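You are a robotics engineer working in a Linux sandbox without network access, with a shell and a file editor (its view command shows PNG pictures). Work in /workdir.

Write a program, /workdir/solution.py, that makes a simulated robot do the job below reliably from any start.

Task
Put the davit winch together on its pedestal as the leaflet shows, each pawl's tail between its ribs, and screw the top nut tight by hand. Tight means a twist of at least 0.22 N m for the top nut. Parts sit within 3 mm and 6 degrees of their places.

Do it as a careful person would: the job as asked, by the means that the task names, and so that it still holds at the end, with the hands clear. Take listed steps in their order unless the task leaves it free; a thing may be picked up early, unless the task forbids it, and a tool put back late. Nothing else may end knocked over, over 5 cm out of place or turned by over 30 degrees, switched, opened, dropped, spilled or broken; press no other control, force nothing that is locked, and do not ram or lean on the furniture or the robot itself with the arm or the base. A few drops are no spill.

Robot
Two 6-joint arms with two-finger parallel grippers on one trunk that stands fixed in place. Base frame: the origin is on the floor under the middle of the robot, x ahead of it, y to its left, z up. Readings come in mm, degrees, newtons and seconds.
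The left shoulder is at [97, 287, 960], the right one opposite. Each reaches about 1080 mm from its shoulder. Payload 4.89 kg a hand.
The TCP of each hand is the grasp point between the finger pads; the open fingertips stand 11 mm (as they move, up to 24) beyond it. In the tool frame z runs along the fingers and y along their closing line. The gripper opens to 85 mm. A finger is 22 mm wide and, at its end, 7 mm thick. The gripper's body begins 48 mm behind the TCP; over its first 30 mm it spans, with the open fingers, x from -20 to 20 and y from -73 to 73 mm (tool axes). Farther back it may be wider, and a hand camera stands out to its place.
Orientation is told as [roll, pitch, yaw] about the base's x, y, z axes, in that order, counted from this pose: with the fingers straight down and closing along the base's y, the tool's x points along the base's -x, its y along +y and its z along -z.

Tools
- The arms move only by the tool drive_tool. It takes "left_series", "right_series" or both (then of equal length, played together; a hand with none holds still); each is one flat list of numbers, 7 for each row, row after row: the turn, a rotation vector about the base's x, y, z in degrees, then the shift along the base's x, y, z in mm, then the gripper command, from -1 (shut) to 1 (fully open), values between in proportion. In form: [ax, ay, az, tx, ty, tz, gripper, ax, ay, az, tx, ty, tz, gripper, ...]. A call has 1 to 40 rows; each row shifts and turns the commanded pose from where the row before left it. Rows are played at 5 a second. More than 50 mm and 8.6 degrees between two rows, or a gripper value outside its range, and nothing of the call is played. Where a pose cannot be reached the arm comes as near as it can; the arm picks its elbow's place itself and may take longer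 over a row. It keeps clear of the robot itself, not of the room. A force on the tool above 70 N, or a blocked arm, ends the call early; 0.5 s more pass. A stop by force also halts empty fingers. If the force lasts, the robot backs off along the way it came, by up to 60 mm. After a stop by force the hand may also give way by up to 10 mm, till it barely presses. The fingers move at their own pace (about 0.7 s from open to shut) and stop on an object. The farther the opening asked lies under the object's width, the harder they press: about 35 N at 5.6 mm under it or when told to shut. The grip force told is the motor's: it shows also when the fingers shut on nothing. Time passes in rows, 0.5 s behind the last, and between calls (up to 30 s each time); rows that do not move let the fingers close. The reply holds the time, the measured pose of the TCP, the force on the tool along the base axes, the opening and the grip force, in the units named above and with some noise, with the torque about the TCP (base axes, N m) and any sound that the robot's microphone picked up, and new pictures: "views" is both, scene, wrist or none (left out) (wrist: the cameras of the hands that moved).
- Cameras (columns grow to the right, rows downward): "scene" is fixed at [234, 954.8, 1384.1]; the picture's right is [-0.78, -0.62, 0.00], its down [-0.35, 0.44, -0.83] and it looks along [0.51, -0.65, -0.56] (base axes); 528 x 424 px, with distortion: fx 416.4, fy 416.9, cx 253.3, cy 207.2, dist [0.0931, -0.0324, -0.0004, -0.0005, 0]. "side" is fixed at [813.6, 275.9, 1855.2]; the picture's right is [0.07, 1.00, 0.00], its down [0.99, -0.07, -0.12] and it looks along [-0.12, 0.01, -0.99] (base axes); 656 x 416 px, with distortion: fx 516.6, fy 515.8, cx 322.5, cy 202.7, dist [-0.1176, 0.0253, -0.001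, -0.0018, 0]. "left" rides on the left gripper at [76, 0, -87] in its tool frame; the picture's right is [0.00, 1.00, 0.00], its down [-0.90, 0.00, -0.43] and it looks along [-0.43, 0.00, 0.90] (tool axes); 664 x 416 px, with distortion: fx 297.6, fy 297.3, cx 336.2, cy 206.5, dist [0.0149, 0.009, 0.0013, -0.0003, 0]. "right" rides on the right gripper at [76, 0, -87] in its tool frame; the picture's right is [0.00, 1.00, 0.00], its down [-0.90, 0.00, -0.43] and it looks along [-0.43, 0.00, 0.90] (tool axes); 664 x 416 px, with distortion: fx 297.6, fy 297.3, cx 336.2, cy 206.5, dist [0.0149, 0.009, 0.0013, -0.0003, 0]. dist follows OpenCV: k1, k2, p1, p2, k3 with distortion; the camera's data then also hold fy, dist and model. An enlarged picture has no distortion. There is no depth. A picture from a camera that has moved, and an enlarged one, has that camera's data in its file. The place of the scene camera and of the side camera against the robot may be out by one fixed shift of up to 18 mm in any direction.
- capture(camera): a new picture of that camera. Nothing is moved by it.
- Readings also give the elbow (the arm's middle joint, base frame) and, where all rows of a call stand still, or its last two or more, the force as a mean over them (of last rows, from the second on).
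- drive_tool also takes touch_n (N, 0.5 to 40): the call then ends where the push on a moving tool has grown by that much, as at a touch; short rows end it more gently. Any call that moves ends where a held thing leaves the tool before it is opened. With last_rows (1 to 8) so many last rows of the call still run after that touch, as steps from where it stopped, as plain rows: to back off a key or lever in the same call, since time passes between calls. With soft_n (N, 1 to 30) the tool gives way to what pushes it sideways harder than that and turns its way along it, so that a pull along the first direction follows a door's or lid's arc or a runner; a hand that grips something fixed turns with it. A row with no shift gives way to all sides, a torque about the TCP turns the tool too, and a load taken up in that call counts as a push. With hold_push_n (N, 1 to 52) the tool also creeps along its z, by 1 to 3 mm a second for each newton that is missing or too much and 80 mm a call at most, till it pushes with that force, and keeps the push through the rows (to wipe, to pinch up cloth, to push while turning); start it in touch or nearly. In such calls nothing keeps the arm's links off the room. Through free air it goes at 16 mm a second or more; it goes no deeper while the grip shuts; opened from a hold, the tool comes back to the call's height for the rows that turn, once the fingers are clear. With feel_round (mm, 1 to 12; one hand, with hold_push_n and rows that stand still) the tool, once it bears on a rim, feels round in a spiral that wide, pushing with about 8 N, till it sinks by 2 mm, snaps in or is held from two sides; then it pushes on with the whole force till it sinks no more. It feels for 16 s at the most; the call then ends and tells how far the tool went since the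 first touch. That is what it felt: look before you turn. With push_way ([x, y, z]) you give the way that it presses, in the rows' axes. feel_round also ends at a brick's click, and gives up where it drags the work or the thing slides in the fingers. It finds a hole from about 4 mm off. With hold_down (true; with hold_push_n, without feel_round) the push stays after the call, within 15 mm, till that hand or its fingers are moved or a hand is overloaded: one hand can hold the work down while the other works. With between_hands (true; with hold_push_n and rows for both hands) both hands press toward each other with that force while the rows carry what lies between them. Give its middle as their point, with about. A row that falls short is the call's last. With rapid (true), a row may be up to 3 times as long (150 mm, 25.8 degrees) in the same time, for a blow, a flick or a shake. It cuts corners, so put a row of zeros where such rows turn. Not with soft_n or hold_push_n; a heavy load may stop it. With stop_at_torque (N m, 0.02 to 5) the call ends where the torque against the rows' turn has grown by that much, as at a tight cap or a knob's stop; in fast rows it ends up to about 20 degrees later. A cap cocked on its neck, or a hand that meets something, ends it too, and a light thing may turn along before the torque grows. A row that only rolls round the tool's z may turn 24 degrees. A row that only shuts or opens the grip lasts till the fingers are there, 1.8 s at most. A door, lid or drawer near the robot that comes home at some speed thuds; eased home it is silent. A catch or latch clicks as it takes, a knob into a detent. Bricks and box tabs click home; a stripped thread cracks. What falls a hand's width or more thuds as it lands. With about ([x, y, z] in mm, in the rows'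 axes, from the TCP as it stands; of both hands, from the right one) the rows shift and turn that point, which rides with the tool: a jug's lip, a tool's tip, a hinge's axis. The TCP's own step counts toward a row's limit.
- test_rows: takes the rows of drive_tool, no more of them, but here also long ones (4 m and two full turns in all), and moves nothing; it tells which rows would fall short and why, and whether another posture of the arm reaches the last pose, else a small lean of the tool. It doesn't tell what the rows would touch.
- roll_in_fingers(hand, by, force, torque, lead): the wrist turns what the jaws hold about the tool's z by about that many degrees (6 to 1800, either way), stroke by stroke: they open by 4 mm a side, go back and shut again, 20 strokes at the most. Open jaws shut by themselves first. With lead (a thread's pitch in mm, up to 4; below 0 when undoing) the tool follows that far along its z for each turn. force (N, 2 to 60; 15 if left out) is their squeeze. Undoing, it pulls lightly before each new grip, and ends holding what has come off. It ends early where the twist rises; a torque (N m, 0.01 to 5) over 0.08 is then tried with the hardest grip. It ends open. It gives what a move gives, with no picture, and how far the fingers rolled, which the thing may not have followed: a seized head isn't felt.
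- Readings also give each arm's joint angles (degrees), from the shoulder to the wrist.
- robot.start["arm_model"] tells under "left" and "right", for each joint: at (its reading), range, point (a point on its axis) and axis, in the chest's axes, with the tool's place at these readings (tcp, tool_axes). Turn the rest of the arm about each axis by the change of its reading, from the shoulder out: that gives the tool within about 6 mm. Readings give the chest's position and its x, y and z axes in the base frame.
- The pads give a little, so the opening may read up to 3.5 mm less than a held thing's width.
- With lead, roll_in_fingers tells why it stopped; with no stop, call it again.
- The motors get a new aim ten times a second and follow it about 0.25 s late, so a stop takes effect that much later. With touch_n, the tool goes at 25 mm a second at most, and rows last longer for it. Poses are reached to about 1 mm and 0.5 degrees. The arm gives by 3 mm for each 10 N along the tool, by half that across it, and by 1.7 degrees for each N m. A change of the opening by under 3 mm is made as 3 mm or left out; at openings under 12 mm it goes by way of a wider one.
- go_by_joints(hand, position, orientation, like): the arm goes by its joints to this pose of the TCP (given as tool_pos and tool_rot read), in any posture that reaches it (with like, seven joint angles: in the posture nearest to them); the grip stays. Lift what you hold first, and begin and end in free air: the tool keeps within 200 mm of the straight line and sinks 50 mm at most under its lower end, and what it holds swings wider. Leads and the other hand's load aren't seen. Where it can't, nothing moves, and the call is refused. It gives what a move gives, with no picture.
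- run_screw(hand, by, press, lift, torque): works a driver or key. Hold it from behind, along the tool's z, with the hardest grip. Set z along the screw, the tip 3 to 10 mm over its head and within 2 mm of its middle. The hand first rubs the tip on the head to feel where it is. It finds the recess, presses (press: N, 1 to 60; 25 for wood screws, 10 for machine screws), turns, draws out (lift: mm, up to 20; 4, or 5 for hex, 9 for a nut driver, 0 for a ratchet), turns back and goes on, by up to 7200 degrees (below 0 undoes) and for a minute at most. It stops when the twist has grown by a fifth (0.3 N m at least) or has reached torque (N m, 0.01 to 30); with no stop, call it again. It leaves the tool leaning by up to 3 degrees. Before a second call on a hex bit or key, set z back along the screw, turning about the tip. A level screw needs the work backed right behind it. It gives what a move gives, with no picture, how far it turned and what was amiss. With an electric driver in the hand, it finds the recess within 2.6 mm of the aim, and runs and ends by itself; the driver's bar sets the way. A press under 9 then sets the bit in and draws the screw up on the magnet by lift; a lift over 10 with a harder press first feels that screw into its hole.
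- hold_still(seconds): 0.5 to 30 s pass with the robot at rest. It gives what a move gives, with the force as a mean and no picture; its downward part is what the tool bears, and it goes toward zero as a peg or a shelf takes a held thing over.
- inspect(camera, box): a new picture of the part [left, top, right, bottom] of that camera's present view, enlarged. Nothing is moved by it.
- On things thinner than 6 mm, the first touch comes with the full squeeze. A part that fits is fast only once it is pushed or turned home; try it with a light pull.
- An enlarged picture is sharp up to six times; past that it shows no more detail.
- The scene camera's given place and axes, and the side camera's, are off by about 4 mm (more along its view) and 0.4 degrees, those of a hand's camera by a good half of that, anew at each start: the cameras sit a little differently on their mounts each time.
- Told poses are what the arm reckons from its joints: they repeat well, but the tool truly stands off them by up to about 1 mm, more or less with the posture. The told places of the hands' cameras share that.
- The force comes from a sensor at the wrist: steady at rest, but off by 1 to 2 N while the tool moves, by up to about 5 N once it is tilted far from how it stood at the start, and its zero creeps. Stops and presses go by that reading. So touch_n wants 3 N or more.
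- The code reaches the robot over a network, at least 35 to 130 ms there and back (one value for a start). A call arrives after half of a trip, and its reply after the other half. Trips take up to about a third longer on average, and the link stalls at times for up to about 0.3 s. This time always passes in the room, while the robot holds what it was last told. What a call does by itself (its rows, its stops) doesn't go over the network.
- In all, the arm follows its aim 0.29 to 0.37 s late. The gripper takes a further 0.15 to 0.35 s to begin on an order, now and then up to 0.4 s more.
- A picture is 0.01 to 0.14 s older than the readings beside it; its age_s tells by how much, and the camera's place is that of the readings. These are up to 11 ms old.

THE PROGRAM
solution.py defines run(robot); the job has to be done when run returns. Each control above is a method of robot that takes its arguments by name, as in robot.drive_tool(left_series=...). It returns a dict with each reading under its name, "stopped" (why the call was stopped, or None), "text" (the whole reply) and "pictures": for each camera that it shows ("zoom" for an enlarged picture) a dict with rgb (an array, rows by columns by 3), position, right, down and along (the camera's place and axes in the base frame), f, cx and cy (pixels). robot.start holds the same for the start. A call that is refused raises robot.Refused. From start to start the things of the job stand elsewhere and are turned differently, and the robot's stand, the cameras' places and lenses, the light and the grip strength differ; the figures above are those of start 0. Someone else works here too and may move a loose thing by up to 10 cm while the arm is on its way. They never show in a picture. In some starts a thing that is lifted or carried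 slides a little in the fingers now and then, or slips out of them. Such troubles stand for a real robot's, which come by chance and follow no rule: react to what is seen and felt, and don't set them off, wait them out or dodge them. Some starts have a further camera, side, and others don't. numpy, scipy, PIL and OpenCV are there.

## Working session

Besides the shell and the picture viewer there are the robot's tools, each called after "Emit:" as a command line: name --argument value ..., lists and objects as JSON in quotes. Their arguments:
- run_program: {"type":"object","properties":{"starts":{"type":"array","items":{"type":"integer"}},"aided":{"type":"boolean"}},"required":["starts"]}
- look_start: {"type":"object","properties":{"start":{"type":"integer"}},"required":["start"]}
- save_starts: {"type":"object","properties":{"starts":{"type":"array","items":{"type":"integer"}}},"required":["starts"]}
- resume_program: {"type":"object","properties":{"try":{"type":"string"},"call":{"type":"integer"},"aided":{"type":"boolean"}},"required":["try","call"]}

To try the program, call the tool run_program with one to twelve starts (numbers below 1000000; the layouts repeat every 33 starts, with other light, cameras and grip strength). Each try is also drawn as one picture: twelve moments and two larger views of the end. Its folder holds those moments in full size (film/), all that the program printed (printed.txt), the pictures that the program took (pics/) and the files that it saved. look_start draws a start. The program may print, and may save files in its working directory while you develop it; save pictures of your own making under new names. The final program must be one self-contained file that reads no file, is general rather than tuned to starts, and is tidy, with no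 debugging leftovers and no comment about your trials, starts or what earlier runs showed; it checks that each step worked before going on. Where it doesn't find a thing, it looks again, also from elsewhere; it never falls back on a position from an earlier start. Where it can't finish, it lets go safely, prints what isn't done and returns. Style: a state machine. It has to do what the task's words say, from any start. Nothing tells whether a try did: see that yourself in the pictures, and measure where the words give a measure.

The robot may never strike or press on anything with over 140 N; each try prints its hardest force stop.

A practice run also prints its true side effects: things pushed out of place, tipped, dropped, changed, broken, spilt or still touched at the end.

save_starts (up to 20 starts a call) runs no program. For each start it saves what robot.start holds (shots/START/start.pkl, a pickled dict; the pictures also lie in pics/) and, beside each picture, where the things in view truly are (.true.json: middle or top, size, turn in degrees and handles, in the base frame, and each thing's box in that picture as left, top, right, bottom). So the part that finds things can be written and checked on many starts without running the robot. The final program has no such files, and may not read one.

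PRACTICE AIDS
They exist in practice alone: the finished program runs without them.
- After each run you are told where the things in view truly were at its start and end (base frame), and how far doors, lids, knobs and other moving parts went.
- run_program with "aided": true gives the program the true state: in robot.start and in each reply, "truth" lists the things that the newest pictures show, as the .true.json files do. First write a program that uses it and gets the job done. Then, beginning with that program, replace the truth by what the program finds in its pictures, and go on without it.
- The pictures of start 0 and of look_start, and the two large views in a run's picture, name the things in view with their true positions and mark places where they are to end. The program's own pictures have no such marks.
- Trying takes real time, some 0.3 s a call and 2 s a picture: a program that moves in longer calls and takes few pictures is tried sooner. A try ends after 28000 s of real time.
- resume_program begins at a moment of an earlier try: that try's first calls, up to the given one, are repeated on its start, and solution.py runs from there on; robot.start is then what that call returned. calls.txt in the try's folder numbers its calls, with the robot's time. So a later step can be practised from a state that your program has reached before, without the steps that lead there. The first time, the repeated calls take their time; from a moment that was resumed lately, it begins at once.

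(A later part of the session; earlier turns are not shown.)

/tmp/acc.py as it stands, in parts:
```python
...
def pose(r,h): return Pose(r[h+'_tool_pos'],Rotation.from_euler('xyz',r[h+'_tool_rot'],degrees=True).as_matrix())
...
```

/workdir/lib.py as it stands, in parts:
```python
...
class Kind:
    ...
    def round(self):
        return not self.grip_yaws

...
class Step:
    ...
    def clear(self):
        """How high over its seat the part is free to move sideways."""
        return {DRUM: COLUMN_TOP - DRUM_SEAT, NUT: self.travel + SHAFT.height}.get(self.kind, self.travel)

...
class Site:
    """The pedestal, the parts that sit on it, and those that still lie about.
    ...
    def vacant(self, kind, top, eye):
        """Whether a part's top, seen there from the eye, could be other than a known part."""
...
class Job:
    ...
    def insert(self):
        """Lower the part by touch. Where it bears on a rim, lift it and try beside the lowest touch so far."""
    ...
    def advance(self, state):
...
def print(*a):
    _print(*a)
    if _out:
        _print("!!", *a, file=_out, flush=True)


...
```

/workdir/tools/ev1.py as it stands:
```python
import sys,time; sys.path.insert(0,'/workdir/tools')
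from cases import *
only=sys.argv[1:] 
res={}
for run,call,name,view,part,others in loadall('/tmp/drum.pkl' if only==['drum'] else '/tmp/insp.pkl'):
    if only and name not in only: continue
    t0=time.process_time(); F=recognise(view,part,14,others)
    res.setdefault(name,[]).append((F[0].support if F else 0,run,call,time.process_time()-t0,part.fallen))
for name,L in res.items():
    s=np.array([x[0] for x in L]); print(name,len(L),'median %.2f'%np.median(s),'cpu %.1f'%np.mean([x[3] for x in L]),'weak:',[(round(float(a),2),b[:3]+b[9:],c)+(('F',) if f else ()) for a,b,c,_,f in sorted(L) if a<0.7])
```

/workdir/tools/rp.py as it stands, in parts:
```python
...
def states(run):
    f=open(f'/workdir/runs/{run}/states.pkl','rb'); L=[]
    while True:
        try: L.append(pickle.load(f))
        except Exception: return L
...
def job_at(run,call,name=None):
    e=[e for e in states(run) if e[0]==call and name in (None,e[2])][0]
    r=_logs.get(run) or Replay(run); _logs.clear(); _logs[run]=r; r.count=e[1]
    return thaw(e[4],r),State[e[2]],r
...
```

```bash
cd /workdir && cat src/e_site.py
```

```text
# --------------------------------------------------------------------- what is known of the bench


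@dataclass(eq=False)
class Part:
    kind: Kind
    fit: Fit
    fallen: bool = False

    @property
    def ways_up(self):
        """Its poses, with either end as the top where that makes no difference."""
        pose, kind = self.fit.pose, self.kind
        poses = [pose, pose @ Pose().turned((180, 0, 0), kind.centre)][:1 + kind.reversible]
        return [pose for pose in poses if pose.tilt < 125]

    @property
    def placed_shape(self):
        return self.kind.shape, self.fit.pose


class Relief:
    """The heights of the things on the bench, each widened by a margin, on a 1 mm grid."""

    SIZE = 1600

    def __init__(self, middle, bodies):
        self.corner, self.floor = middle[:2] - self.SIZE / 2, middle[2]
        self.solids = sorted((pose @ corners for shape, pose in bodies for corners in shape.corners()),
                             key=lambda corners: corners[:, 2].max())
        self._maps = {}

    def heights(self, margin):
        if margin not in self._maps:
            self._maps[margin] = np.full((self.SIZE, self.SIZE), self.floor, np.float32)
            rim = hoop(margin)[:, :2]
            for corners in self.solids:
                grown = (corners[:, None, :2] + rim - self.corner).reshape(-1, 2)
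                hull = cv2.convexHull(np.rint(grown * 16).astype(np.int32))
                cv2.fillConvexPoly(self._maps[margin], hull, float(corners[:, 2].max()), cv2.LINE_8, 4)
        return self._maps[margin]

    def over(self, points, margin):
        """How high points stand over whatever lies within the margin of them."""
        cells = np.clip((points[..., :2] + (0.5 - self.corner).astype(np.float32)).astype(np.int32), 0, self.SIZE - 1)
        return points[..., 2] - self.heights(margin)[cells[..., 1], cells[..., 0]]

    def room(self, t, R, points, margin):
        """The least height of points in the tool frame over the bench, for some tool poses."""
        world = points.astype(np.float32) @ np.swapaxes(R, -1, -2).astype(np.float32)
        return self.over(world + t[..., None, :].astype(np.float32), margin).min(-1)

    def arm_room(self, arm, t, R):
        return self.over(arm.posture(t, R)[2], 70).min(-1) - 65


class Site:
    """The pedestal, the parts that sit on it, and those that still lie about.

    Until the bench has been surveyed, the hands keep above a blanket that covers it all.
    """

    def __init__(self, pedestal, blanket):
        self.pedestal, self.bench, self.blanket = pedestal, pedestal, blanket
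        self.boards = [pedestal @ place for place in BOARD_PLACES]
        self.leaflet = pedestal @ placed(-30, 0, 0) @ LEAFLET_PLACE
        self.seated, self.loose, self.mistaken, self.seen_by, self.lost = [], [], [], {}, False

    @property
    def assembly(self):
        return [(PEDESTAL, Pose())] + [(kind.shape, where) for kind, where in self.seated]

    def bodies(self, but=None):
        """All that stands on the bench as placed shapes, but for one loose part or one seated part's pose."""
        return ([(shape, self.pedestal @ where) for shape, where in self.assembly if where is not but]
                + [*zip(BOARDS, self.boards), (LEAFLET, self.leaflet)]
                + [part.placed_shape for part in self.loose if part is not but])

    def relief(self, but=None, blanket=0.0):
        cover = Shape().tube(0, 900, 0, max(blanket, self.blanket))
        return Relief(self.pedestal.t, self.bodies(but) + [(cover, self.pedestal)])

    def fit_bench(self, views):
        """Find the boards and the leaflet, each a little askew. The bench's frame lies between the boards."""
        self.boards = [recognise_flat(views, shape, self.pedestal @ place, 4) for shape, place in zip(BOARDS, BOARD_PLACES)]
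        left, right = (where.t for where in self.boards)
        self.bench = placed(*(left + right) / 2, -math.degrees(math.atan2(*(left - right)[:2])))
        self.leaflet = recognise_flat(views, LEAFLET_RIM, self.bench @ LEAFLET_PLACE, 2)

    def screens(self):
        return [(shape, self.pedestal @ where) for shape, where in self.assembly] + [(LEAFLET, self.leaflet)]

    def sighted_pedestal(self, view, others):
        """The pedestal's pose as a close picture shows it. Each arm reckons it a little differently."""
        known = self.seen_by.get(view.hand) or Fit(self.pedestal, spread(0.7, 0.15))
        fit = view.locate(self.assembly, known.loosened(0.35, 0.15), 4, others=others, span=200)
        trace("pedestal", fit.support, fit.pose.minus(self.pedestal), fit.pose.minus(known.pose)[:3], "noise", view.noise)
        self.lost = fit.support < 0.3
        if self.lost:
            raise Trouble("the pedestal isn't where it was")
        self.seen_by[view.hand] = known.fused(view.doubted(fit, 12)).loosened(0.05, 0.01)
        return fit.pose

    def sighted_seat(self, view, step, others):
        """A step's seat as a close picture shows it, centred on its guide."""
        pedestal = self.sighted_pedestal(view, others)
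        seat = pedestal @ step.seat
        if step.guide:
            kind, where = min((entry for entry in self.seated if entry[0] is step.guide),
                              key=lambda entry: np.linalg.norm(entry[1].t - step.seat.t))
            others = others + [(shape, pedestal @ pose) for shape, pose in self.assembly if pose is not where]
            prior = Fit(pedestal @ where, spread((0.4, 0.4, 0.2), 0.5))
            guide = view.refine(kind.body, prior.pose, prior, others, 5)
            trace("guide", guide.support, guide.pose.minus(prior.pose))
            seat = Pose((*(guide.pose @ (0, 0, kind.height))[:2], seat.t[2]), seat.R)
        return seat.turned(shortest_turn(seat.R[:, 2], UP), seat @ (0, 0, step.mouth[0, 2]))

    def sighted_part(self, view, kind, seat):
        """The fit of a part that should be on a seat, in the pedestal's frame."""
        prior, screens = Fit(seat, spread((1.5, 1.5, 3), (3, 3, 10))), self.screens()
        fits = [view.refine(kind.body, pose, prior, screens) for pose in kind.phases(seat)]
        fit = max(fits + view.fits(kind.body, prior, 6, kind.phases(seat), screens), key=lambda fit: fit.support)
        fit = view.doubted(fit, kind.radius).seen_from(self.sighted_pedestal(view, [(kind.shape, fit.pose)]))
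        return Fit(self.pedestal.inverse() @ seat, spread((0.6, 0.6, 5), (3, 3, 20))).fused(fit)

    def vacant(self, kind, top, eye):
        """Whether a part's top, seen there from the eye, could be other than a known part."""
        def apart(part):
            other = part.fit.pose @ (0, 0, part.kind.height)
            return min(np.linalg.norm(np.cross(other - eye, unit(top - eye))), math.dist(top[:2], other[:2]))
        seated = [Part(other, Fit(self.pedestal @ where, None)) for other, where in self.seated]
        known = self.loose + [part for part in self.mistaken + seated if part.kind.colour == kind.colour]
        return (self.bench.inverse() @ top)[0] > -230 and all(
            apart(part) > 0.6 * (kind.footprint + part.kind.footprint) for part in known)

    def candidates(self, views, kind, count, fallen):
        """The likeliest places of a kind of part in some pictures: each a part, and the eye that saw it."""
        floor, screens, tried = self.pedestal.t[2] + BOARD, self.screens(), []
        height = self.pedestal.t[2] + kind.height + (min(kind.rests_at, BOARD + 72 * (kind is DRUM)) if fallen else kind.rests_at)
        seen = [(score, top, view) for view in views for score, top in sightings(view, kind, height, fallen)]
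        for _, top, view in sorted(seen, key=lambda sighting: -sighting[0]):
            earlier = sum(np.linalg.norm(top - other) < kind.radius + 8 for other in tried)
            if (len(tried) < count and earlier < 2 and self.vacant(kind, top, view.pose.t)
                    and view.shows(top + hoop(kind.radius, 25 * fallen), screens).mean() > 0.7 - 0.3 * fallen):
                tried.append(top)
                if fallen:
                    guesses = [resting(kind, R, top, view.pose.t, floor) for roll in kind.rolls for R in attitudes(kind, roll, 12)]
                else:
                    guesses = [Pose(top - kind.height * UP, R) for R in attitudes(kind, 0, 8)]
                pose = best_outline(view, kind, guesses, 5 + fallen * kind.size / 2)
                scores = [resemblance(other, kind, pose) for other in views if other is view
                          or other.shows(top + hoop(kind.radius + 4), screens).all()]
                support = (max(scores) + np.median(scores)) / 2
                yield Part(kind, Fit(pose, spread(6, (25, 25, 15)), support), fallen), view.pose.t

    def spot(self, views, kinds, least=0.25, fallen=False):
        """Add to the loose parts those of the wanted kinds that the pictures show."""
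        wanted = Counter(kinds)
        found = [entry for kind, count in wanted.items() for entry in self.candidates(views, kind, 3 * count + 6, fallen)]
        trace(sorted([(round(p.fit.support, 2), p.kind.name, (self.bench.inverse() @ p.fit.pose.t).round(), round(p.fit.pose.tilt)) for p, _ in found], key=lambda e: -e[0])[:4])
        for part, eye in sorted(found, key=lambda entry: -entry[0].fit.support):
            top = part.fit.pose @ (0, 0, part.kind.height)
            if part.fit.support > least and wanted[part.kind] and self.vacant(part.kind, top, eye):
                wanted[part.kind] -= 1
                self.loose.append(part)


def sightings(view, kind, top, fallen):
    """Points at a height where a picture shows a part's face and rims, or a patch of its colour, with scores."""
    cell, ray = float(np.clip(kind.radius / 12, 0.8, 2.5)), view.pose.R[:, 2]
    middle = view.pose.t + ray * (top - view.pose.t[2]) / ray[2]
    across = unit(view.pose.R[:, 0] * (1, 1, 0))
    u, v = (np.arange(-half, half, cell) for half in 0.55 * view.size * view.pixel_size(middle))
    grid = middle + u[:, None] * across + v[:, None, None] * np.cross(across, UP)
    uv = view.project(grid)
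    flat = view.sample(uv)
    like = (view.likeness(flat, kind.colour) * view.inside(uv)).astype(np.float32)
    inner, outer, field_ = kind.bore / cell, kind.radius / cell, grain(flat)

    def share(a, b):
        return cv2.filter2D(like, -1, annulus(a, b))
    scores = [share(inner + 0.5, outer - 0.5) - 0.6 * share(outer + 2, outer + 5)
              + (rim_match(field_, outer) + rim_match(field_, inner + 0.4 if inner else outer)) / 2]
    if fallen and 90 in kind.rolls:
        scores.append(1.5 * (share(0, min(outer, kind.height / cell) * 0.8) - share(kind.size / cell + 1, kind.size / cell + 5)))
    return [(score[at], grid[at]) for score in scores for at in peaks(score * view.inside(uv, 10), int(outer), 8, 0.25)]


def attitudes(kind, roll, step):
    """The orientations of a part that rests at a roll about its x axis."""
    if kind.round and not roll:
        return [pose.R for pose in kind.phases(Pose())]
    return [about_z(yaw) @ turn((roll, 0, 0)) for yaw in range(0, 360, step)]


def resting(kind, R, point, eye, floor):
    """The pose of a part so turned that rests on a floor, behind a point as the eye sees it."""
    height = floor - ((kind.hull - kind.centre) @ R[2]).min()
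    return Pose(eye + (point - eye) * (height - eye[2]) / (point[2] - eye[2]) - R @ kind.centre, R)


def odds(pose):
    """A part seldom comes to rest on its side, and its outline is then easily mistaken."""
    return 0.7 if pose.tilt > LYING else 1.0


def best_outline(view, kind, guesses, reach):
    """The pose near one of some guesses, tipped to suit, at which a part's outline matches best."""
    (_, pose), guess = max(((view.scan(kind.body, guess, reach), guess) for guess in guesses),
                           key=lambda pair: pair[0][0] * odds(pair[1]))
    sight = pose.t - view.pose.t
    pose = pose.shifted(sight * (guess.t[2] - pose.t[2]) / sight[2])
    scans = [view.scan(kind.body, guess, 5) for guess in kind.tipped(pose, (0, 0, kind.height), coarseness=1.5)]
    return max(scans, key=lambda scan: scan[0] - 0.004 * turn_between(scan[1].R, pose.R))[1]


def resemblance(view, kind, pose):
    """How well a picture shows a part's outline near a pose, and its colour there but not round it."""
    outline, pose = view.scan(kind.body, pose, 5)
    if pose.tilt < LYING:
        skin = hoop((kind.radius + kind.bore) / 2 if kind.bore else 0.8 * kind.radius, kind.height)
    else:
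        skin = np.linspace(0.2, 0.8, 8)[:, None] * kind.height * UP
    face = view.likeness(view.sample(view.project(pose @ skin)[None]), kind.colour).mean()
    around = view.likeness(view.halo(pose @ kind.hull, 5), kind.colour).mean()
    return outline * odds(pose) * min(1.0, 0.25 + 1.5 * face) * (1 - 0.4 * around / max(face, around, 0.1))


def recognise(view, part, reach, others):
    """The likely fits of a part near the place where it was seen, however it is tipped or turned."""
    kind, fits = part.kind, []
    pivot = kind.centre if part.fallen else np.array([0, 0, kind.height])
    for roll in kind.rolls if part.fallen else (0,):
        guesses = [Pose(part.fit.pose @ pivot - R @ pivot, R) for R in attitudes(kind, roll, 6)]
        pose = max(guesses, key=lambda guess: view.scan(kind.body, guess, reach, others)[0])
        fits += view.fits(kind.body, Fit(pose, spread(10, 30)), reach, kind.tipped(pose, pivot, 8 * part.fallen), others,
                          span=max(60, 1.7 * kind.size), apart=min(10, 150 / kind.size))
    for _ in range(3):
        best = max(fits, key=lambda fit: fit.support)
        if best.support < 0.75:
            tips = [best.pose.turned(angle, best.pose @ kind.centre) for angle in hoop(120 / kind.size, count=8)]
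            fits += view.fits(kind.body, Fit(best.pose, spread(10, 30)), 4, tips, others, span=120, apart=0)
    fits = [view.doubted(fit, kind.radius) for fit in fits if fit.support > 0.45 + 0.1 * part.fallen
            and len(view.visible(kind.body, fit.pose, others)) > 0.5 * len(view.visible(kind.body, fit.pose))]
    return sorted(fits, key=lambda fit: -fit.support)


def recognise_held(view, kind, expected, others):
    """The fit of a part in the fingers, where it may have slid, or swung about their closing line."""
    axes = view.tool.R
    expected = expected.shifted(axes[:, 1] * ((view.tool.t - expected @ kind.middle) @ axes[:, 1]))
    guesses = [pose.turned(axes[:, 1] * angle) for pose in kind.phases(expected) for angle in range(-40, 41, 8)]
    return view.locate(kind.body, Fit(expected, spread((2.5, 1, 2.5), (3, 8, 3), axes)), 10, guesses, others)


def confirmed(view, kind, glimpses, others):
    """Of the fits from another picture, the one that this picture bears out best, or None."""
    pairs = [(first, view.doubted(view.locate(kind.body, first.loosened(2, 1), 4, others=others), kind.radius))
             for first in glimpses]
    trace([(a.support, b.support, a.disagreement(b)) for a, b in pairs])
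    pairs = [(a, b) for a, b in pairs if b.support > 0.45 and a.disagreement(b) < 5]
    return Fit.fused(*max(pairs, key=lambda pair: pair[0].support + pair[1].support)) if pairs else None


def recognise_pedestal(view, site, reach):
    """The pedestal's fit near where the site has it, or None; its white label tells which way it faces."""
    body, guess = site.assembly, site.pedestal.t
    sight = unit(guess - view.pose.t)
    scans = sorted((view.scan(body, Pose(guess + deeper * sight, about_z(yaw)), reach, span=90)
                    for deeper in range(-60, 61, 15) for yaw in range(0, 180, 6)), key=lambda scan: -scan[0])
    fits = []
    for (_, pose), quarter in itertools.product(scans[:3], range(0, 360, 90)):
        fit = view.locate(body, Fit(pose.turned(quarter * UP), spread(20, (1, 1, 5))), 8, span=120)
        strips = [fit.pose @ np.linspace((x, -40, 12.8), (x, 40, 12.8), 40) for x in (-76, 76)]
        label, plate = np.median(tint(view.sample(view.project(np.array(strips)))), 1)
        if fit.support > 0.4 and label[0] > plate[0] + 0.2:
            fits.append(fit)
    return max(fits, key=lambda fit: fit.support, default=None)


def recognise_flat(views, shape, guess, count):
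    """The pose of a wide thing on the table: of its fits in the nearest pictures, the one that all bear out best."""
    body, prior = [(shape, Pose())], Fit(guess, spread((40, 30, 0.3), (0.05, 0.05, 8)))
    guesses = [guess.turned(yaw * UP) for yaw in np.arange(-12, 12.1, 1.5)]
    views = sorted(views, key=lambda view: np.linalg.norm(view.pose.t - guess.t))[:count]
    starts = [view.locate(body, prior, 80, guesses, span=200).pose for view in views]
    rounds = [[view.refine(body, start, prior, widest=4) for view in views] for start in starts]
    fits = [fit for fit in max(rounds, key=lambda fits: sum(fit.support for fit in fits)) if fit.support > 0.5]
    if len(fits) < count / 2:
        raise Trouble("the boards or the leaflet weren't found")
    return reduce(Fit.fused, [fit.loosened(0.7, 0.2) for fit in fits]).pose.levelled()


def hand_eye(views, fits, mount, known):
    """The camera's true mount and the pedestal's pose, from fits of the pedestal and what was known of it."""
    def poses(x):
        return mount.nudged(x[:6]), known.pose.levelled().nudged(np.r_[x[6:9], 0, 0, x[9]])

    def miss(fit, pose):
        return np.linalg.solve(np.linalg.cholesky(fit.cov), fit.pose.minus(pose))

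    def misses(x):
        camera, pedestal = poses(x)
        rows = [miss(fit.loosened(0.2, 0.05), view.pose @ (view.tool @ camera).inverse() @ pedestal)
                for view, fit in zip(views, fits)]
        return np.r_[np.concatenate(rows), miss(known, pedestal), x[:3] / 2.5, x[3:6] / 0.3]
    return poses(least_squares(misses, np.zeros(10), loss="soft_l1", f_scale=2.0).x)
```

```bash
cd /workdir && head -c 1500 runs/037_start103/trace.txt; echo; cat tools/each.py; cat tools/tr.sh; cat src/zz_dev.py
```

```text
[0] t0 FIND_PEDESTAL bush
[3] t8 CALIBRATE bush
      right (0.82 [ 1.27  0.21  0.6  -0.05  0.01 -0.07])
      right (0.79 [-0.46  1.47  1.49 -0.17  0.01  0.  ])
      right (0.83 [ 0.39 -2.16  1.58 -0.03  0.33  0.05])
      right (0.81 [ 2.63 -0.62  1.74 -0.18  0.19 -0.04])
      right (0.76 [-1.22  0.98  1.35  0.15  0.34 -0.05])
      right [ 76.1   -0.24 -91.76] [809.72  -8.08 725.42] -2.27
      left (0.86 [-0.72  0.38 -4.57 -0.06 -0.15  0.06])
      left (0.85 [ 0.61 -0.64 -4.38 -0.02 -0.06  0.03])
      left (0.82 [ 2.86 -1.94 -3.7  -0.07 -0.06  0.14])
      left (0.84 [ 1.01  0.35 -4.39 -0.03 -0.09  0.13])
      left (0.87 [ 0.71 -0.14 -4.57 -0.01 -0.05  0.14])
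      left [ 75.79   1.7  -90.88] [809.67  -8.   725.4 ] -2.22
[24] t68 SURVEY bush
      ((0.96 upper jaw [-75. 329.  16.] 0) (0.95 bush [-112. -154.    9.] 0) (0.91 washer [ 102. -233.   16.] 0) (0.91 washer [ 101. -153.   16.] 0))
      ((upper jaw [-75. 329.  16.] 0.96) (bush [-112. -154.    9.] 0.95) (washer [ 101. -153.   16.] 0.91) (washer [ 102. -233.   16.] 0.91) (spacer [ -44. -284.    9.] 0.91) (bush [-111. -207.   10.] 0.90) (lower jaw [ 84. 177.  16.] 0.86) (shaft [ -27. -352.   59.] 0.82) (drum [127. 346.  81.] 0.75) (stripper ring [-138.  188.   16.] 0.74) (top nut [-20. 154.   9.] 0.73) (feeder arm [  97. -333.   29.] 0.71) (bearing [  23. -155.    9.] 0.70) (pawl [-108. -329.    9.] 0.65) (pawl [-110. -258.    9.] 0.62) (bearing [ -51. -430.    9.] 0.57) (gear [ -52. -152.    9.] 0.47) (gear [ -
# usage: each.py RUN STATE[,STATE] [kindfilter] : replay each occurrence of the states, print traces
from rp import *
import lib
run=sys.argv[1]; seen={}
for e in states(run):
    if e[2] in sys.argv[2].split(',') and (len(sys.argv)<4 or (e[3]<len(STEPS) and any(k in STEPS[e[3]].kind.name for k in sys.argv[3].split(',')))):
        job,st,r=job_at(run,e[0],e[2])
        if not hasattr(job.site,'seen_by'): job.site.seen_by=seen
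        print(e[0],e[2],job.step.kind.name)
        try: job.advance(st)
        except Diverged as d: pass
sheet(3)
#!/bin/bash
# usage: tr.sh RUN [from-pattern] : condensed trace
sed -n "/${2:-.}/,\$p" /workdir/runs/$1/trace.txt | grep -v "CHOOSE\|RELEASE\|APPROACH\|INSPECT [a-z]\|GRASP [a-z]\|INSERT [a-z]\|VERIFY [a-z]\|width\|^      ((\|      seat" | sed 's/stopped in row.*/stop/; s/ noise.*//; s/  */ /g' | cut -c1-120


# ======================================================= development only
import pickle, traceback, time as _time, base64, io, zlib
np.set_printoptions(precision=2, suppress=True, linewidth=200)


def _fmt(x):
    if isinstance(x, (float, np.floating)):
        return "%.2f" % x
    if isinstance(x, (list, tuple)):
        return "(" + " ".join(_fmt(y) for y in x) + ")"
    return str(x)


_out, _print = None, print


def trace(*a):
    _print("     ", *[_fmt(x) for x in a], file=_out, flush=True)


def print(*a):
    _print(*a)
    if _out:
        _print("!!", *a, file=_out, flush=True)


def _pack(reply):
    out = dict(reply); out["pictures"] = {}
    for k, p in (reply.get("pictures") or {}).items():
        q = dict(p); q["png"] = cv2.imencode(".png", q.pop("rgb"))[1].tobytes(); out["pictures"][k] = q
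    return out


class _Recorder:
    def __init__(self, robot):
        self._robot, self.start, self.Refused = robot, robot.start, robot.Refused
        self._file = open("log.pkl", "wb"); self.count = 0; self.t = 0; self.began = _time.time()
        pickle.dump(("start", {}, _pack(robot.start)), self._file); self._file.flush()

    def __getattr__(self, name):
        if name.startswith("_"):
        def call(**kw):
            self.count += 1
            if _time.time() - self.began > LIMIT:
                raise RuntimeError("watchdog")
            try:
                reply = getattr(self._robot, name)(**kw)
            except self.Refused as e:
                pickle.dump((name, kw, "REFUSED " + str(e)), self._file); self._file.flush(); raise
            pickle.dump((name, kw, _pack(reply)), self._file); self._file.flush()
            self.t = reply.get("t", self.t)
            if "thud" in reply["text"] or "crack" in reply["text"]:
                trace("SOUND", self.count, [l for l in reply["text"].splitlines() if "thud" in l or "crack" in l])
            return reply
        return call


_CONST = {k: v for k, v in list(globals().items()) if isinstance(v, Kind)}
_CONST.update({"step%d" % i: s for i, s in enumerate(STEPS)})
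_CLASSES = {k: v for k, v in list(globals().items()) if isinstance(v, type) and v.__module__ == Job.__module__}


class _P(pickle.Pickler):
    def persistent_id(self, o):
        if isinstance(o, (Kind, Step)):
            return next((k for k, v in _CONST.items() if v is o), None)
        if isinstance(o, type) and _CLASSES.get(o.__name__) is o:
            return "class " + o.__name__
        if o is self.robot:
            return "robot"
        if isinstance(o, np.ndarray) and o.size > 20000:
            return "none"


class _U(pickle.Unpickler):
    def persistent_load(self, k):
        return self.robot if k == "robot" else None if k == "none" else _CLASSES[k[6:]] if k.startswith("class ") else _CONST[k]


def freeze(job):
    f = io.BytesIO(); p = _P(f); p.robot = job.robot; p.dump(job); return f.getvalue()


def _blank():
    global Arm
    real, Arm = Arm, lambda *a: None
    try:
        return Job(None)
    finally:
        Arm = real


def thaw(blob, robot):
    u = _U(io.BytesIO(blob)); u.robot = robot; job = u.load()
    if job.grip and not hasattr(job.grip, "step"):
        job.arm = job.grip.arm
        job.grip.step = job.todo[0] if job.todo else STEPS[-1]
    if job.site and not hasattr(job.site, "boards"):
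        job.site.boards = [job.site.bench @ place for place in BOARD_PLACES]
    if job.site and not hasattr(job.site, "leaflet"):
        job.site.leaflet = job.site.bench @ LEAFLET_PLACE
    for fresh, old in ((Site(Pose(), 0), job.site), (_blank(), job)):
        for k, v in vars(fresh).items():
            if old is not None and not hasattr(old, k):
                setattr(old, k, v)
    return job


RESUME = None
LIMIT = 4200
STOP_AFTER = None
EXPERIMENT = None


def _states(job, state, robot, base, file):
    while state is not State.DONE:
        if STOP_AFTER is not None and len(STEPS) - len(job.todo) >= STOP_AFTER:
            break
        pickle.dump((base + robot.count, robot.count, state.name, len(STEPS) - len(job.todo), freeze(job)), file); file.flush()
        _print("[%d] t%.0f %s %s" % (base + robot.count, robot.t, state.name, job.step.kind.name if job.todo else ""), file=_out, flush=True)
        state = job.advance(state)


def run(robot):
    global _out
    t0, _out = _time.time(), open("trace.txt", "w")
    robot = _Recorder(robot)
    try:
        if RESUME:
            base, name, blob = min(RESUME, key=lambda e: abs(e[0] - robot.start.get("t", e[0])))[1]
            job, state = thaw(zlib.decompress(base64.b64decode(blob)), robot), State[name]
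        else:
            base, job, state = 0, Job(robot), State.FIND_PEDESTAL
        if EXPERIMENT:
            state = EXPERIMENT(job, robot) or State.DONE
        _states(job, state, robot, base, open("states.pkl", "wb"))
    except Exception:
        print(traceback.format_exc())
    print("real time", round(_time.time() - t0), "cpu", round(_time.process_time()))
```

```bash
cd /workdir && cat > tools/t18.py <<'E'
# replay SURVEY: how many parts are found
import sys,time; sys.path.insert(0,'/workdir/tools')
from rp import *
for run in sys.argv[1:]:
    e=[e for e in states(run) if e[2]=='SURVEY'][0]
    job,st,r=job_at(run,e[0],'SURVEY'); t=time.process_time()
    try: job.advance(st)
    except Diverged as d: print('div',d)
    print(run,len(job.site.loose),[k.name for k in job.missing],round(time.process_time()-t),flush=True)
E
(OMP_NUM_THREADS=1 timeout 200 python3 tools/t18.py 037_start103 037_start112 2>&1 | grep -v "^      ((0" | cut -c1-900 & OMP_NUM_THREADS=1 timeout 200 python3 tools/t18.py 037_start115 037_start113 2>&1 | grep -v "^      ((0"| cut -c1-900; wait)
```

```text
      ((upper jaw [-75. 329.  16.] 0.96) (bush [-112. -154.    9.] 0.95) (spacer [ -44. -284.    9.] 0.91) (washer [ 101. -153.   16.] 0.91) (washer [ 102. -233.   16.] 0.91) (bush [-111. -207.   10.] 0.90) (lower jaw [ 84. 177.  16.] 0.86) (shaft [ -27. -352.   59.] 0.81) (stripper ring [-138.  188.   16.] 0.74) (top nut [-20. 154.   9.] 0.73) (feeder arm [  97. -333.   29.] 0.70) (bearing [  23. -155.    9.] 0.70) (pawl [-108. -329.    9.] 0.64) (pawl [-110. -258.    9.] 0.62) (drum [127. 346.  81.] 0.57) (bearing [ -51. -430.    9.] 0.50) (gear [ -53. -152.    9.] 0.42) (gear [ -51. -217.    9.] 0.38))
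Traceback (most recent call last):
  File "/workdir/tools/t18.py", line 9, in <module>
    print(run,len(job.site.loose),[k.name for k in job.missing],round(time.process_time()-t),flush=True)
    ~~~~~^^^^^^^^^^^^^^^^^^^^^^^^^^^^^^^^^^^^^^^^^^^^^^^^^^^^^^^^^^^^^^^^^^^^^^^^^^^^^^^^^^^^^^^^^^^^^^^
TypeError: print() got an unexpected keyword argument 'flush'
      ((upper jaw [-75. 327.  16.] 0.96) (spacer [ -44. -283.    9.] 0.94) (bush [-110. -151.    9.] 0.91) (washer [ 104. -155.   16.] 0.91) (washer [ 103. -236.   16.] 0.90) (bush [-110. -204.    9.] 0.89) (shaft [ -29. -350.   59.] 0.81) (stripper ring [-133.  185.   16.] 0.77) (lower jaw [123. 184.  16.] 0.75) (top nut [-20. 153.   9.] 0.72) (feeder arm [  97. -335.   29.] 0.71) (bearing [  25. -231.    9.] 0.68) (bearing [  26. -155.    9.] 0.67) (pawl [-110. -325.    9.] 0.66) (pawl [-111. -255.    9.] 0.59) (drum [124. 355.  80.] 0.54) (gear [ -50. -215.    9.] 0.37) (gear [ -60. -117.   10.] 0.30))
Traceback (most recent call last):
  File "/workdir/tools/t18.py", line 9, in <module>
    print(run,len(job.site.loose),[k.name for k in job.missing],round(time.process_time()-t),flush=True)
    ~~~~~^^^^^^^^^^^^^^^^^^^^^^^^^^^^^^^^^^^^^^^^^^^^^^^^^^^^^^^^^^^^^^^^^^^^^^^^^^^^^^^^^^^^^^^^^^^^^^^
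TypeError: print() got an unexpected keyword argument 'flush'
```

```bash
cd /workdir && cat > tools/t18.py <<'E'
# replay SURVEY: how many parts are found, and the scores of the best rejected
import sys,time; sys.path.insert(0,'/workdir/tools')
from rp import *
import lib
lib.trace=lambda *a:None
_c=Site.candidates; ALL=[]
def c(s,*a):
    L=list(_c(s,*a)); ALL.extend(L); return L
Site.candidates=c
for run in sys.argv[1:]:
    e=[e for e in states(run) if e[2]=='SURVEY'][0]
    job,st,r=job_at(run,e[0],'SURVEY'); t=time.process_time(); ALL.clear()
    try: job.advance(st)
    except Diverged as d: print('div',d)
    s=job.site
    low=sorted((round(float(p.fit.support),2),p.kind.name) for p in s.loose)[:4]
    rej=sorted(((round(float(p.fit.support),2),p.kind.name) for p,eye in ALL if p not in s.loose and s.vacant(p.kind,p.fit.pose@(0,0,p.kind.height),eye)),reverse=True)[:3]
    print(run,len(s.loose),[k.name for k in job.missing],round(time.process_time()-t),low,'REJ',rej); sys.stdout.flush()
E
cp lib.py /tmp/lib_a.py; (OMP_NUM_THREADS=1 nice timeout 2400 python3 tools/t18.py 037_start103 037_start112 037_start113 037_start114 037_start115 037_start117 035_start70 035_start74 035_start77 035_start78 > /tmp/t18.txt 2>&1; OMP_NUM_THREADS=1 nice timeout 1500 python3 tools/ev1.py gear > /tmp/ev1.txt 2>&1) &
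sleep 1; echo started
```

```text
started
```

Emit:
run_program --starts '[145,148,99,100,102,104]'

```text
start 145: the program ran to its end; ended at 1113 s after 462 calls; force stops 0; side effects: none; picture: runs/038_start145/film.png
truly, at the start (base frame, mm): winch pedestal middle [788.0, 11.0, 794.0], turned -93.0 degrees; gear bush middle [710.0, -145.0, 742.0], turned -90.0 degrees; winch gear middle [751.0, -109.0, 738.0], turned 62.0 degrees; winch pawl middle [710.0, -257.0, 740.0], turned -90.0 degrees; roller bearing middle [845.0, -150.0, 744.0], turned -90.0 degrees; thrust washer middle [923.0, -150.0, 743.0], turned -90.0 degrees; gear bush middle [710.0, -195.0, 742.0], turned -90.0 degrees; winch gear middle [770.0, -210.0, 740.0], turned -90.0 degrees; winch pawl middle [710.0, -327.0, 740.0], turned -90.0 degrees; roller bearing middle [845.0, -225.0, 744.0], turned -90.0 degrees; thrust washer middle [923.0, -230.0, 743.0], turned -90.0 degrees; bearing spacer middle [775.0, -277.0, 742.0], turned -90.0 degrees; winch drum middle [945.0, 344.0, 780.0], turned -180.0 degrees; lower jaw middle [933.0, 215.0, 742.0], turned 96.0 degrees; stripper ring middle [710.0, 194.0, 740.0], turned -59.0 degrees; upper jaw middle [785.0, 355.0, 741.0], turned -116.0 degrees
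truly, at the end (base frame, mm): winch pedestal middle [788.0, 10.0, 794.0], turned -93.0 degrees; gear bush middle [791.0, 45.0, 755.0], turned 143.0 degrees; winch gear middle [791.0, 44.0, 754.0], turned -122.0 degrees; winch pawl middle [750.0, 12.0, 753.0], turned 88.0 degrees; roller bearing middle [788.0, 10.0, 781.0], turned -81.0 degrees; thrust washer middle [788.0, 10.0, 844.0], turned 158.0 degrees; gear bush middle [787.0, -24.0, 755.0], turned 63.0 degrees; winch gear middle [787.0, -23.0, 754.0], turned 95.0 degrees; winch pawl middle [827.0, 9.0, 753.0], turned -93.0 degrees; roller bearing middle [788.0, 10.0, 817.0], turned -80.0 degrees; thrust washer middle [788.0, 10.0, 769.0], turned -112.0 degrees; bearing spacer middle [788.0, 10.0, 799.0], turned -67.0 degrees; winch drum middle [788.0, 10.0, 795.0], turned 158.0 degrees; lower jaw middle [788.0, 10.0, 825.0], turned 78.0 degrees; stripper ring middle [788.0, 10.0, 831.0], turned -66.0 degrees; upper jaw middle [788.0, 10.0, 837.0], turned -152.0 degrees
ALIGN: the right arm was stopped: stopped in row 8 (right hand): the held thing left the tool; the commanded pose is now the measured one
ALIGN: the right arm was stopped: stopped in row 11 (right hand): the held thing left the tool; the commanded pose is now the measured one
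The top nut bears a twist of 0.46 N m.
The winch is together and its top nut is tight.
real time 1789 cpu 118

start 148: the program ran to its end; ended at 1072 s after 452 calls; force stops 0; side effects: none; picture: runs/038_start148/film.png
truly, at the start (base frame, mm): winch pedestal middle [779.0, 55.0, 794.0], turned -91.0 degrees; gear bush middle [660.0, -95.0, 742.0], turned -90.0 degrees; winch gear middle [710.0, -60.0, 738.0], turned 78.0 degrees; winch pawl middle [660.0, -207.0, 740.0], turned -90.0 degrees; roller bearing middle [795.0, -100.0, 744.0], turned -90.0 degrees; thrust washer middle [873.0, -100.0, 743.0], turned -90.0 degrees; gear bush middle [660.0, -145.0, 742.0], turned -90.0 degrees; winch gear middle [720.0, -160.0, 740.0], turned -90.0 degrees; winch pawl middle [660.0, -277.0, 740.0], turned -90.0 degrees; roller bearing middle [795.0, -175.0, 744.0], turned -90.0 degrees; thrust washer middle [873.0, -180.0, 743.0], turned -90.0 degrees; bearing spacer middle [725.0, -227.0, 742.0], turned -90.0 degrees; winch drum middle [896.0, 408.0, 778.0], turned 20.0 degrees; lower jaw middle [894.0, 239.0, 744.0], turned 92.0 degrees; stripper ring middle [639.0, 239.0, 739.0], turned 119.0 degrees; upper jaw middle [695.0, 383.0, 744.0], turned -90.0 degrees
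truly, at the end (base frame, mm): winch pedestal middle [779.0, 55.0, 794.0], turned -91.0 degrees; gear bush middle [779.0, 21.0, 755.0], turned -118.0 degrees; winch gear middle [780.0, 89.0, 753.0], turned -99.0 degrees; winch pawl middle [817.0, 55.0, 753.0], turned -92.0 degrees; roller bearing middle [779.0, 55.0, 817.0], turned -95.0 degrees; thrust washer middle [779.0, 56.0, 844.0], turned -85.0 degrees; gear bush middle [780.0, 90.0, 755.0], turned 113.0 degrees; winch gear middle [779.0, 21.0, 753.0], turned 110.0 degrees; winch pawl middle [742.0, 55.0, 753.0], turned 89.0 degrees; roller bearing middle [779.0, 56.0, 781.0], turned -114.0 degrees; thrust washer middle [779.0, 55.0, 769.0], turned -110.0 degrees; bearing spacer middle [779.0, 55.0, 799.0], turned -11.0 degrees; winch drum middle [780.0, 55.0, 795.0], turned -16.0 degrees; lower jaw middle [780.0, 55.0, 825.0], turned 68.0 degrees; stripper ring middle [780.0, 55.0, 831.0], turned 97.0 degrees; upper jaw middle [780.0, 55.0, 837.0], turned -127.0 degrees
GRASP: the bush isn't in the fingers
APPROACH: two pictures of the bush disagree
ALIGN: the lower jaw has swung in the fingers
The top nut bears a twist of 0.49 N m.
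The winch is together and its top nut is tight.
real time 1813 cpu 117

start 99: the program ran to its end; ended at 1072 s after 458 calls; force stops 0; side effects: none; picture: runs/038_start99/film.png
truly, at the start (base frame, mm): winch pedestal middle [761.0, 248.0, 794.0], turned -90.0 degrees; gear bush middle [660.0, 105.0, 742.0], turned -90.0 degrees; winch gear middle [720.0, 105.0, 740.0], turned -90.0 degrees; winch pawl middle [660.0, -7.0, 740.0], turned -90.0 degrees; roller bearing middle [795.0, 100.0, 744.0], turned -90.0 degrees; thrust washer middle [873.0, 100.0, 743.0], turned -90.0 degrees; gear bush middle [660.0, 55.0, 742.0], turned -90.0 degrees; winch gear middle [720.0, 40.0, 740.0], turned -90.0 degrees; winch pawl middle [660.0, -77.0, 740.0], turned -90.0 degrees; roller bearing middle [795.0, 25.0, 744.0], turned -90.0 degrees; thrust washer middle [873.0, 20.0, 743.0], turned -90.0 degrees; bearing spacer middle [725.0, -27.0, 742.0], turned -90.0 degrees; winch drum middle [926.0, 610.0, 777.0], turned 120.0 degrees; lower jaw middle [855.0, 430.0, 745.0], turned -90.0 degrees; stripper ring middle [662.0, 450.0, 740.0], turned -163.0 degrees; upper jaw middle [735.0, 578.0, 744.0], turned -118.0 degrees
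truly, at the end (base frame, mm): winch pedestal middle [761.0, 248.0, 794.0], turned -90.0 degrees; gear bush middle [762.0, 213.0, 755.0], turned 111.0 degrees; winch gear middle [762.0, 282.0, 754.0], turned 76.0 degrees; winch pawl middle [723.0, 247.0, 753.0], turned 90.0 degrees; roller bearing middle [762.0, 248.0, 781.0], turned -55.0 degrees; thrust washer middle [762.0, 247.0, 769.0], turned -63.0 degrees; gear bush middle [762.0, 282.0, 755.0], turned 104.0 degrees; winch gear middle [762.0, 213.0, 754.0], turned 104.0 degrees; winch pawl middle [799.0, 249.0, 753.0], turned -91.0 degrees; roller bearing middle [762.0, 248.0, 817.0], turned -79.0 degrees; thrust washer middle [761.0, 248.0, 844.0], turned -85.0 degrees; bearing spacer middle [762.0, 248.0, 799.0], turned -80.0 degrees; winch drum middle [762.0, 248.0, 795.0], turned 90.0 degrees; lower jaw middle [762.0, 247.0, 825.0], turned -116.0 degrees; stripper ring middle [763.0, 248.0, 831.0], turned 170.0 degrees; upper jaw middle [763.0, 248.0, 837.0], turned -144.0 degrees
INSPECT: the bush isn't where it was
ALIGN: the left arm was stopped: stopped in row 5 (left hand): the held thing left the tool; the commanded pose is now the measured one
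The top nut bears a twist of 0.49 N m.
The winch is together and its top nut is tight.
real time 1814 cpu 120

start 100: the program ran to its end; ended at 968 s after 409 calls; force stops 0; side effects: none; picture: runs/038_start100/film.png
truly, at the start (base frame, mm): winch pedestal middle [748.0, 137.0, 794.0], turned -92.0 degrees; gear bush middle [660.0, 5.0, 742.0], turned -90.0 degrees; winch gear middle [720.0, 5.0, 740.0], turned -90.0 degrees; winch pawl middle [660.0, -107.0, 740.0], turned -90.0 degrees; roller bearing middle [795.0, 0.0, 744.0], turned -90.0 degrees; thrust washer middle [873.0, 0.0, 743.0], turned -90.0 degrees; gear bush middle [660.0, -45.0, 742.0], turned -90.0 degrees; winch gear middle [720.0, -60.0, 740.0], turned -90.0 degrees; winch pawl middle [660.0, -177.0, 740.0], turned -90.0 degrees; roller bearing middle [795.0, -75.0, 744.0], turned -90.0 degrees; thrust washer middle [873.0, -80.0, 743.0], turned -90.0 degrees; bearing spacer middle [725.0, -127.0, 742.0], turned -90.0 degrees; winch drum middle [910.0, 489.0, 779.0], turned -14.0 degrees; lower jaw middle [855.0, 330.0, 745.0], turned -90.0 degrees; stripper ring middle [639.0, 352.0, 739.0], turned -66.0 degrees; upper jaw middle [674.0, 473.0, 743.0], turned -121.0 degrees
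truly, at the end (base frame, mm): winch pedestal middle [748.0, 137.0, 794.0], turned -92.0 degrees; gear bush middle [750.0, 171.0, 755.0], turned 119.0 degrees; winch gear middle [750.0, 171.0, 754.0], turned 131.0 degrees; winch pawl middle [710.0, 138.0, 753.0], turned 88.0 degrees; roller bearing middle [748.0, 137.0, 817.0], turned -81.0 degrees; thrust washer middle [749.0, 137.0, 769.0], turned -122.0 degrees; gear bush middle [747.0, 103.0, 755.0], turned -88.0 degrees; winch gear middle [747.0, 103.0, 754.0], turned -84.0 degrees; winch pawl middle [786.0, 136.0, 753.0], turned -92.0 degrees; roller bearing middle [748.0, 137.0, 781.0], turned -83.0 degrees; thrust washer middle [748.0, 138.0, 844.0], turned -69.0 degrees; bearing spacer middle [748.0, 137.0, 799.0], turned -82.0 degrees; winch drum middle [749.0, 137.0, 795.0], turned -48.0 degrees; lower jaw middle [749.0, 137.0, 825.0], turned -114.0 degrees; stripper ring middle [749.0, 137.0, 831.0], turned -86.0 degrees; upper jaw middle [749.0, 138.0, 837.0], turned -156.0 degrees
The top nut bears a twist of 0.39 N m.
The winch is together and its top nut is tight.
real time 1649 cpu 104

start 102: the program ran to its end; ended at 1011 s after 425 calls; force stops 0; side effects: none; picture: runs/038_start102/film.png
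truly, at the start (base frame, mm): winch pedestal middle [800.0, 51.0, 794.0], turned -95.0 degrees; gear bush middle [660.0, -95.0, 742.0], turned -90.0 degrees; winch gear middle [720.0, -95.0, 740.0], turned -90.0 degrees; winch pawl middle [644.0, -190.0, 740.0], turned 82.0 degrees; roller bearing middle [795.0, -100.0, 744.0], turned -90.0 degrees; thrust washer middle [873.0, -100.0, 743.0], turned -90.0 degrees; gear bush middle [644.0, -125.0, 742.0], turned -35.0 degrees; winch gear middle [720.0, -160.0, 740.0], turned -90.0 degrees; winch pawl middle [660.0, -277.0, 740.0], turned -90.0 degrees; roller bearing middle [678.0, -376.0, 735.0], turned 24.0 degrees; thrust washer middle [873.0, -180.0, 743.0], turned -90.0 degrees; bearing spacer middle [725.0, -227.0, 742.0], turned -90.0 degrees; winch drum middle [842.0, 367.0, 780.0], turned -90.0 degrees; lower jaw middle [855.0, 230.0, 745.0], turned -90.0 degrees; stripper ring middle [670.0, 248.0, 740.0], turned 1.0 degrees; upper jaw middle [695.0, 383.0, 744.0], turned -90.0 degrees
truly, at the end (base frame, mm): winch pedestal middle [800.0, 51.0, 794.0], turned -95.0 degrees; gear bush middle [803.0, 85.0, 755.0], turned 114.0 degrees; winch gear middle [803.0, 85.0, 754.0], turned -73.0 degrees; winch pawl middle [762.0, 54.0, 753.0], turned 85.0 degrees; roller bearing middle [800.0, 51.0, 781.0], turned -83.0 degrees; thrust washer middle [799.0, 51.0, 843.0], turned -86.0 degrees; gear bush middle [797.0, 17.0, 755.0], turned -179.0 degrees; winch gear middle [797.0, 17.0, 754.0], turned -147.0 degrees; winch pawl middle [838.0, 49.0, 753.0], turned -95.0 degrees; roller bearing middle [800.0, 51.0, 817.0], turned 95.0 degrees; thrust washer middle [800.0, 51.0, 769.0], turned -46.0 degrees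; bearing spacer middle [800.0, 51.0, 799.0], turned -69.0 degrees; winch drum middle [800.0, 51.0, 795.0], turned -129.0 degrees; lower jaw middle [800.0, 52.0, 825.0], turned -119.0 degrees; stripper ring middle [800.0, 52.0, 831.0], turned -9.0 degrees; upper jaw middle [800.0, 52.0, 837.0], turned -126.0 degrees
The top nut bears a twist of 0.56 N m.
The winch is together and its top nut is tight.
real time 1649 cpu 113

start 104: the program ran to its end; ended at 1039 s after 451 calls; force stops 0; side effects: none; picture: runs/038_start104/film.png
truly, at the start (base frame, mm): winch pedestal middle [778.0, -143.0, 794.0], turned -87.0 degrees; gear bush middle [659.0, -267.0, 742.0], turned 81.0 degrees; winch gear middle [720.0, -295.0, 740.0], turned -90.0 degrees; winch pawl middle [660.0, -407.0, 740.0], turned -90.0 degrees; roller bearing middle [795.0, -300.0, 744.0], turned -90.0 degrees; thrust washer middle [873.0, -300.0, 743.0], turned -90.0 degrees; gear bush middle [660.0, -345.0, 742.0], turned -90.0 degrees; winch gear middle [720.0, -360.0, 740.0], turned -90.0 degrees; winch pawl middle [660.0, -477.0, 740.0], turned -90.0 degrees; roller bearing middle [795.0, -375.0, 744.0], turned -90.0 degrees; thrust washer middle [873.0, -380.0, 743.0], turned -90.0 degrees; bearing spacer middle [725.0, -427.0, 742.0], turned -90.0 degrees; winch drum middle [859.0, 213.0, 780.0], turned 38.0 degrees; lower jaw middle [851.0, 62.0, 745.0], turned -164.0 degrees; stripper ring middle [622.0, -18.0, 733.0], turned 29.0 degrees; upper jaw middle [700.0, 132.0, 744.0], turned -130.0 degrees
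truly, at the end (base frame, mm): winch pedestal middle [778.0, -143.0, 794.0], turned -87.0 degrees; gear bush middle [777.0, -108.0, 755.0], turned 90.0 degrees; winch gear middle [780.0, -177.0, 754.0], turned 144.0 degrees; winch pawl middle [740.0, -146.0, 753.0], turned 93.0 degrees; roller bearing middle [778.0, -143.0, 817.0], turned -74.0 degrees; thrust washer middle [778.0, -143.0, 844.0], turned -74.0 degrees; gear bush middle [780.0, -177.0, 755.0], turned 133.0 degrees; winch gear middle [776.0, -108.0, 754.0], turned 85.0 degrees; winch pawl middle [816.0, -140.0, 753.0], turned -87.0 degrees; roller bearing middle [778.0, -143.0, 781.0], turned -103.0 degrees; thrust washer middle [778.0, -143.0, 769.0], turned -71.0 degrees; bearing spacer middle [779.0, -143.0, 799.0], turned 2.0 degrees; winch drum middle [778.0, -143.0, 795.0], turned -32.0 degrees; lower jaw middle [779.0, -143.0, 825.0], turned 157.0 degrees; stripper ring middle [778.0, -143.0, 831.0], turned 18.0 degrees; upper jaw middle [778.0, -144.0, 837.0], turned -155.0 degrees
ALIGN: the pawl has swung in the fingers
The top nut bears a twist of 0.55 N m.
The top nut bears a twist of 0.52 N m.
The winch is together and its top nut is tight.
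real time 1821 cpu 114
```

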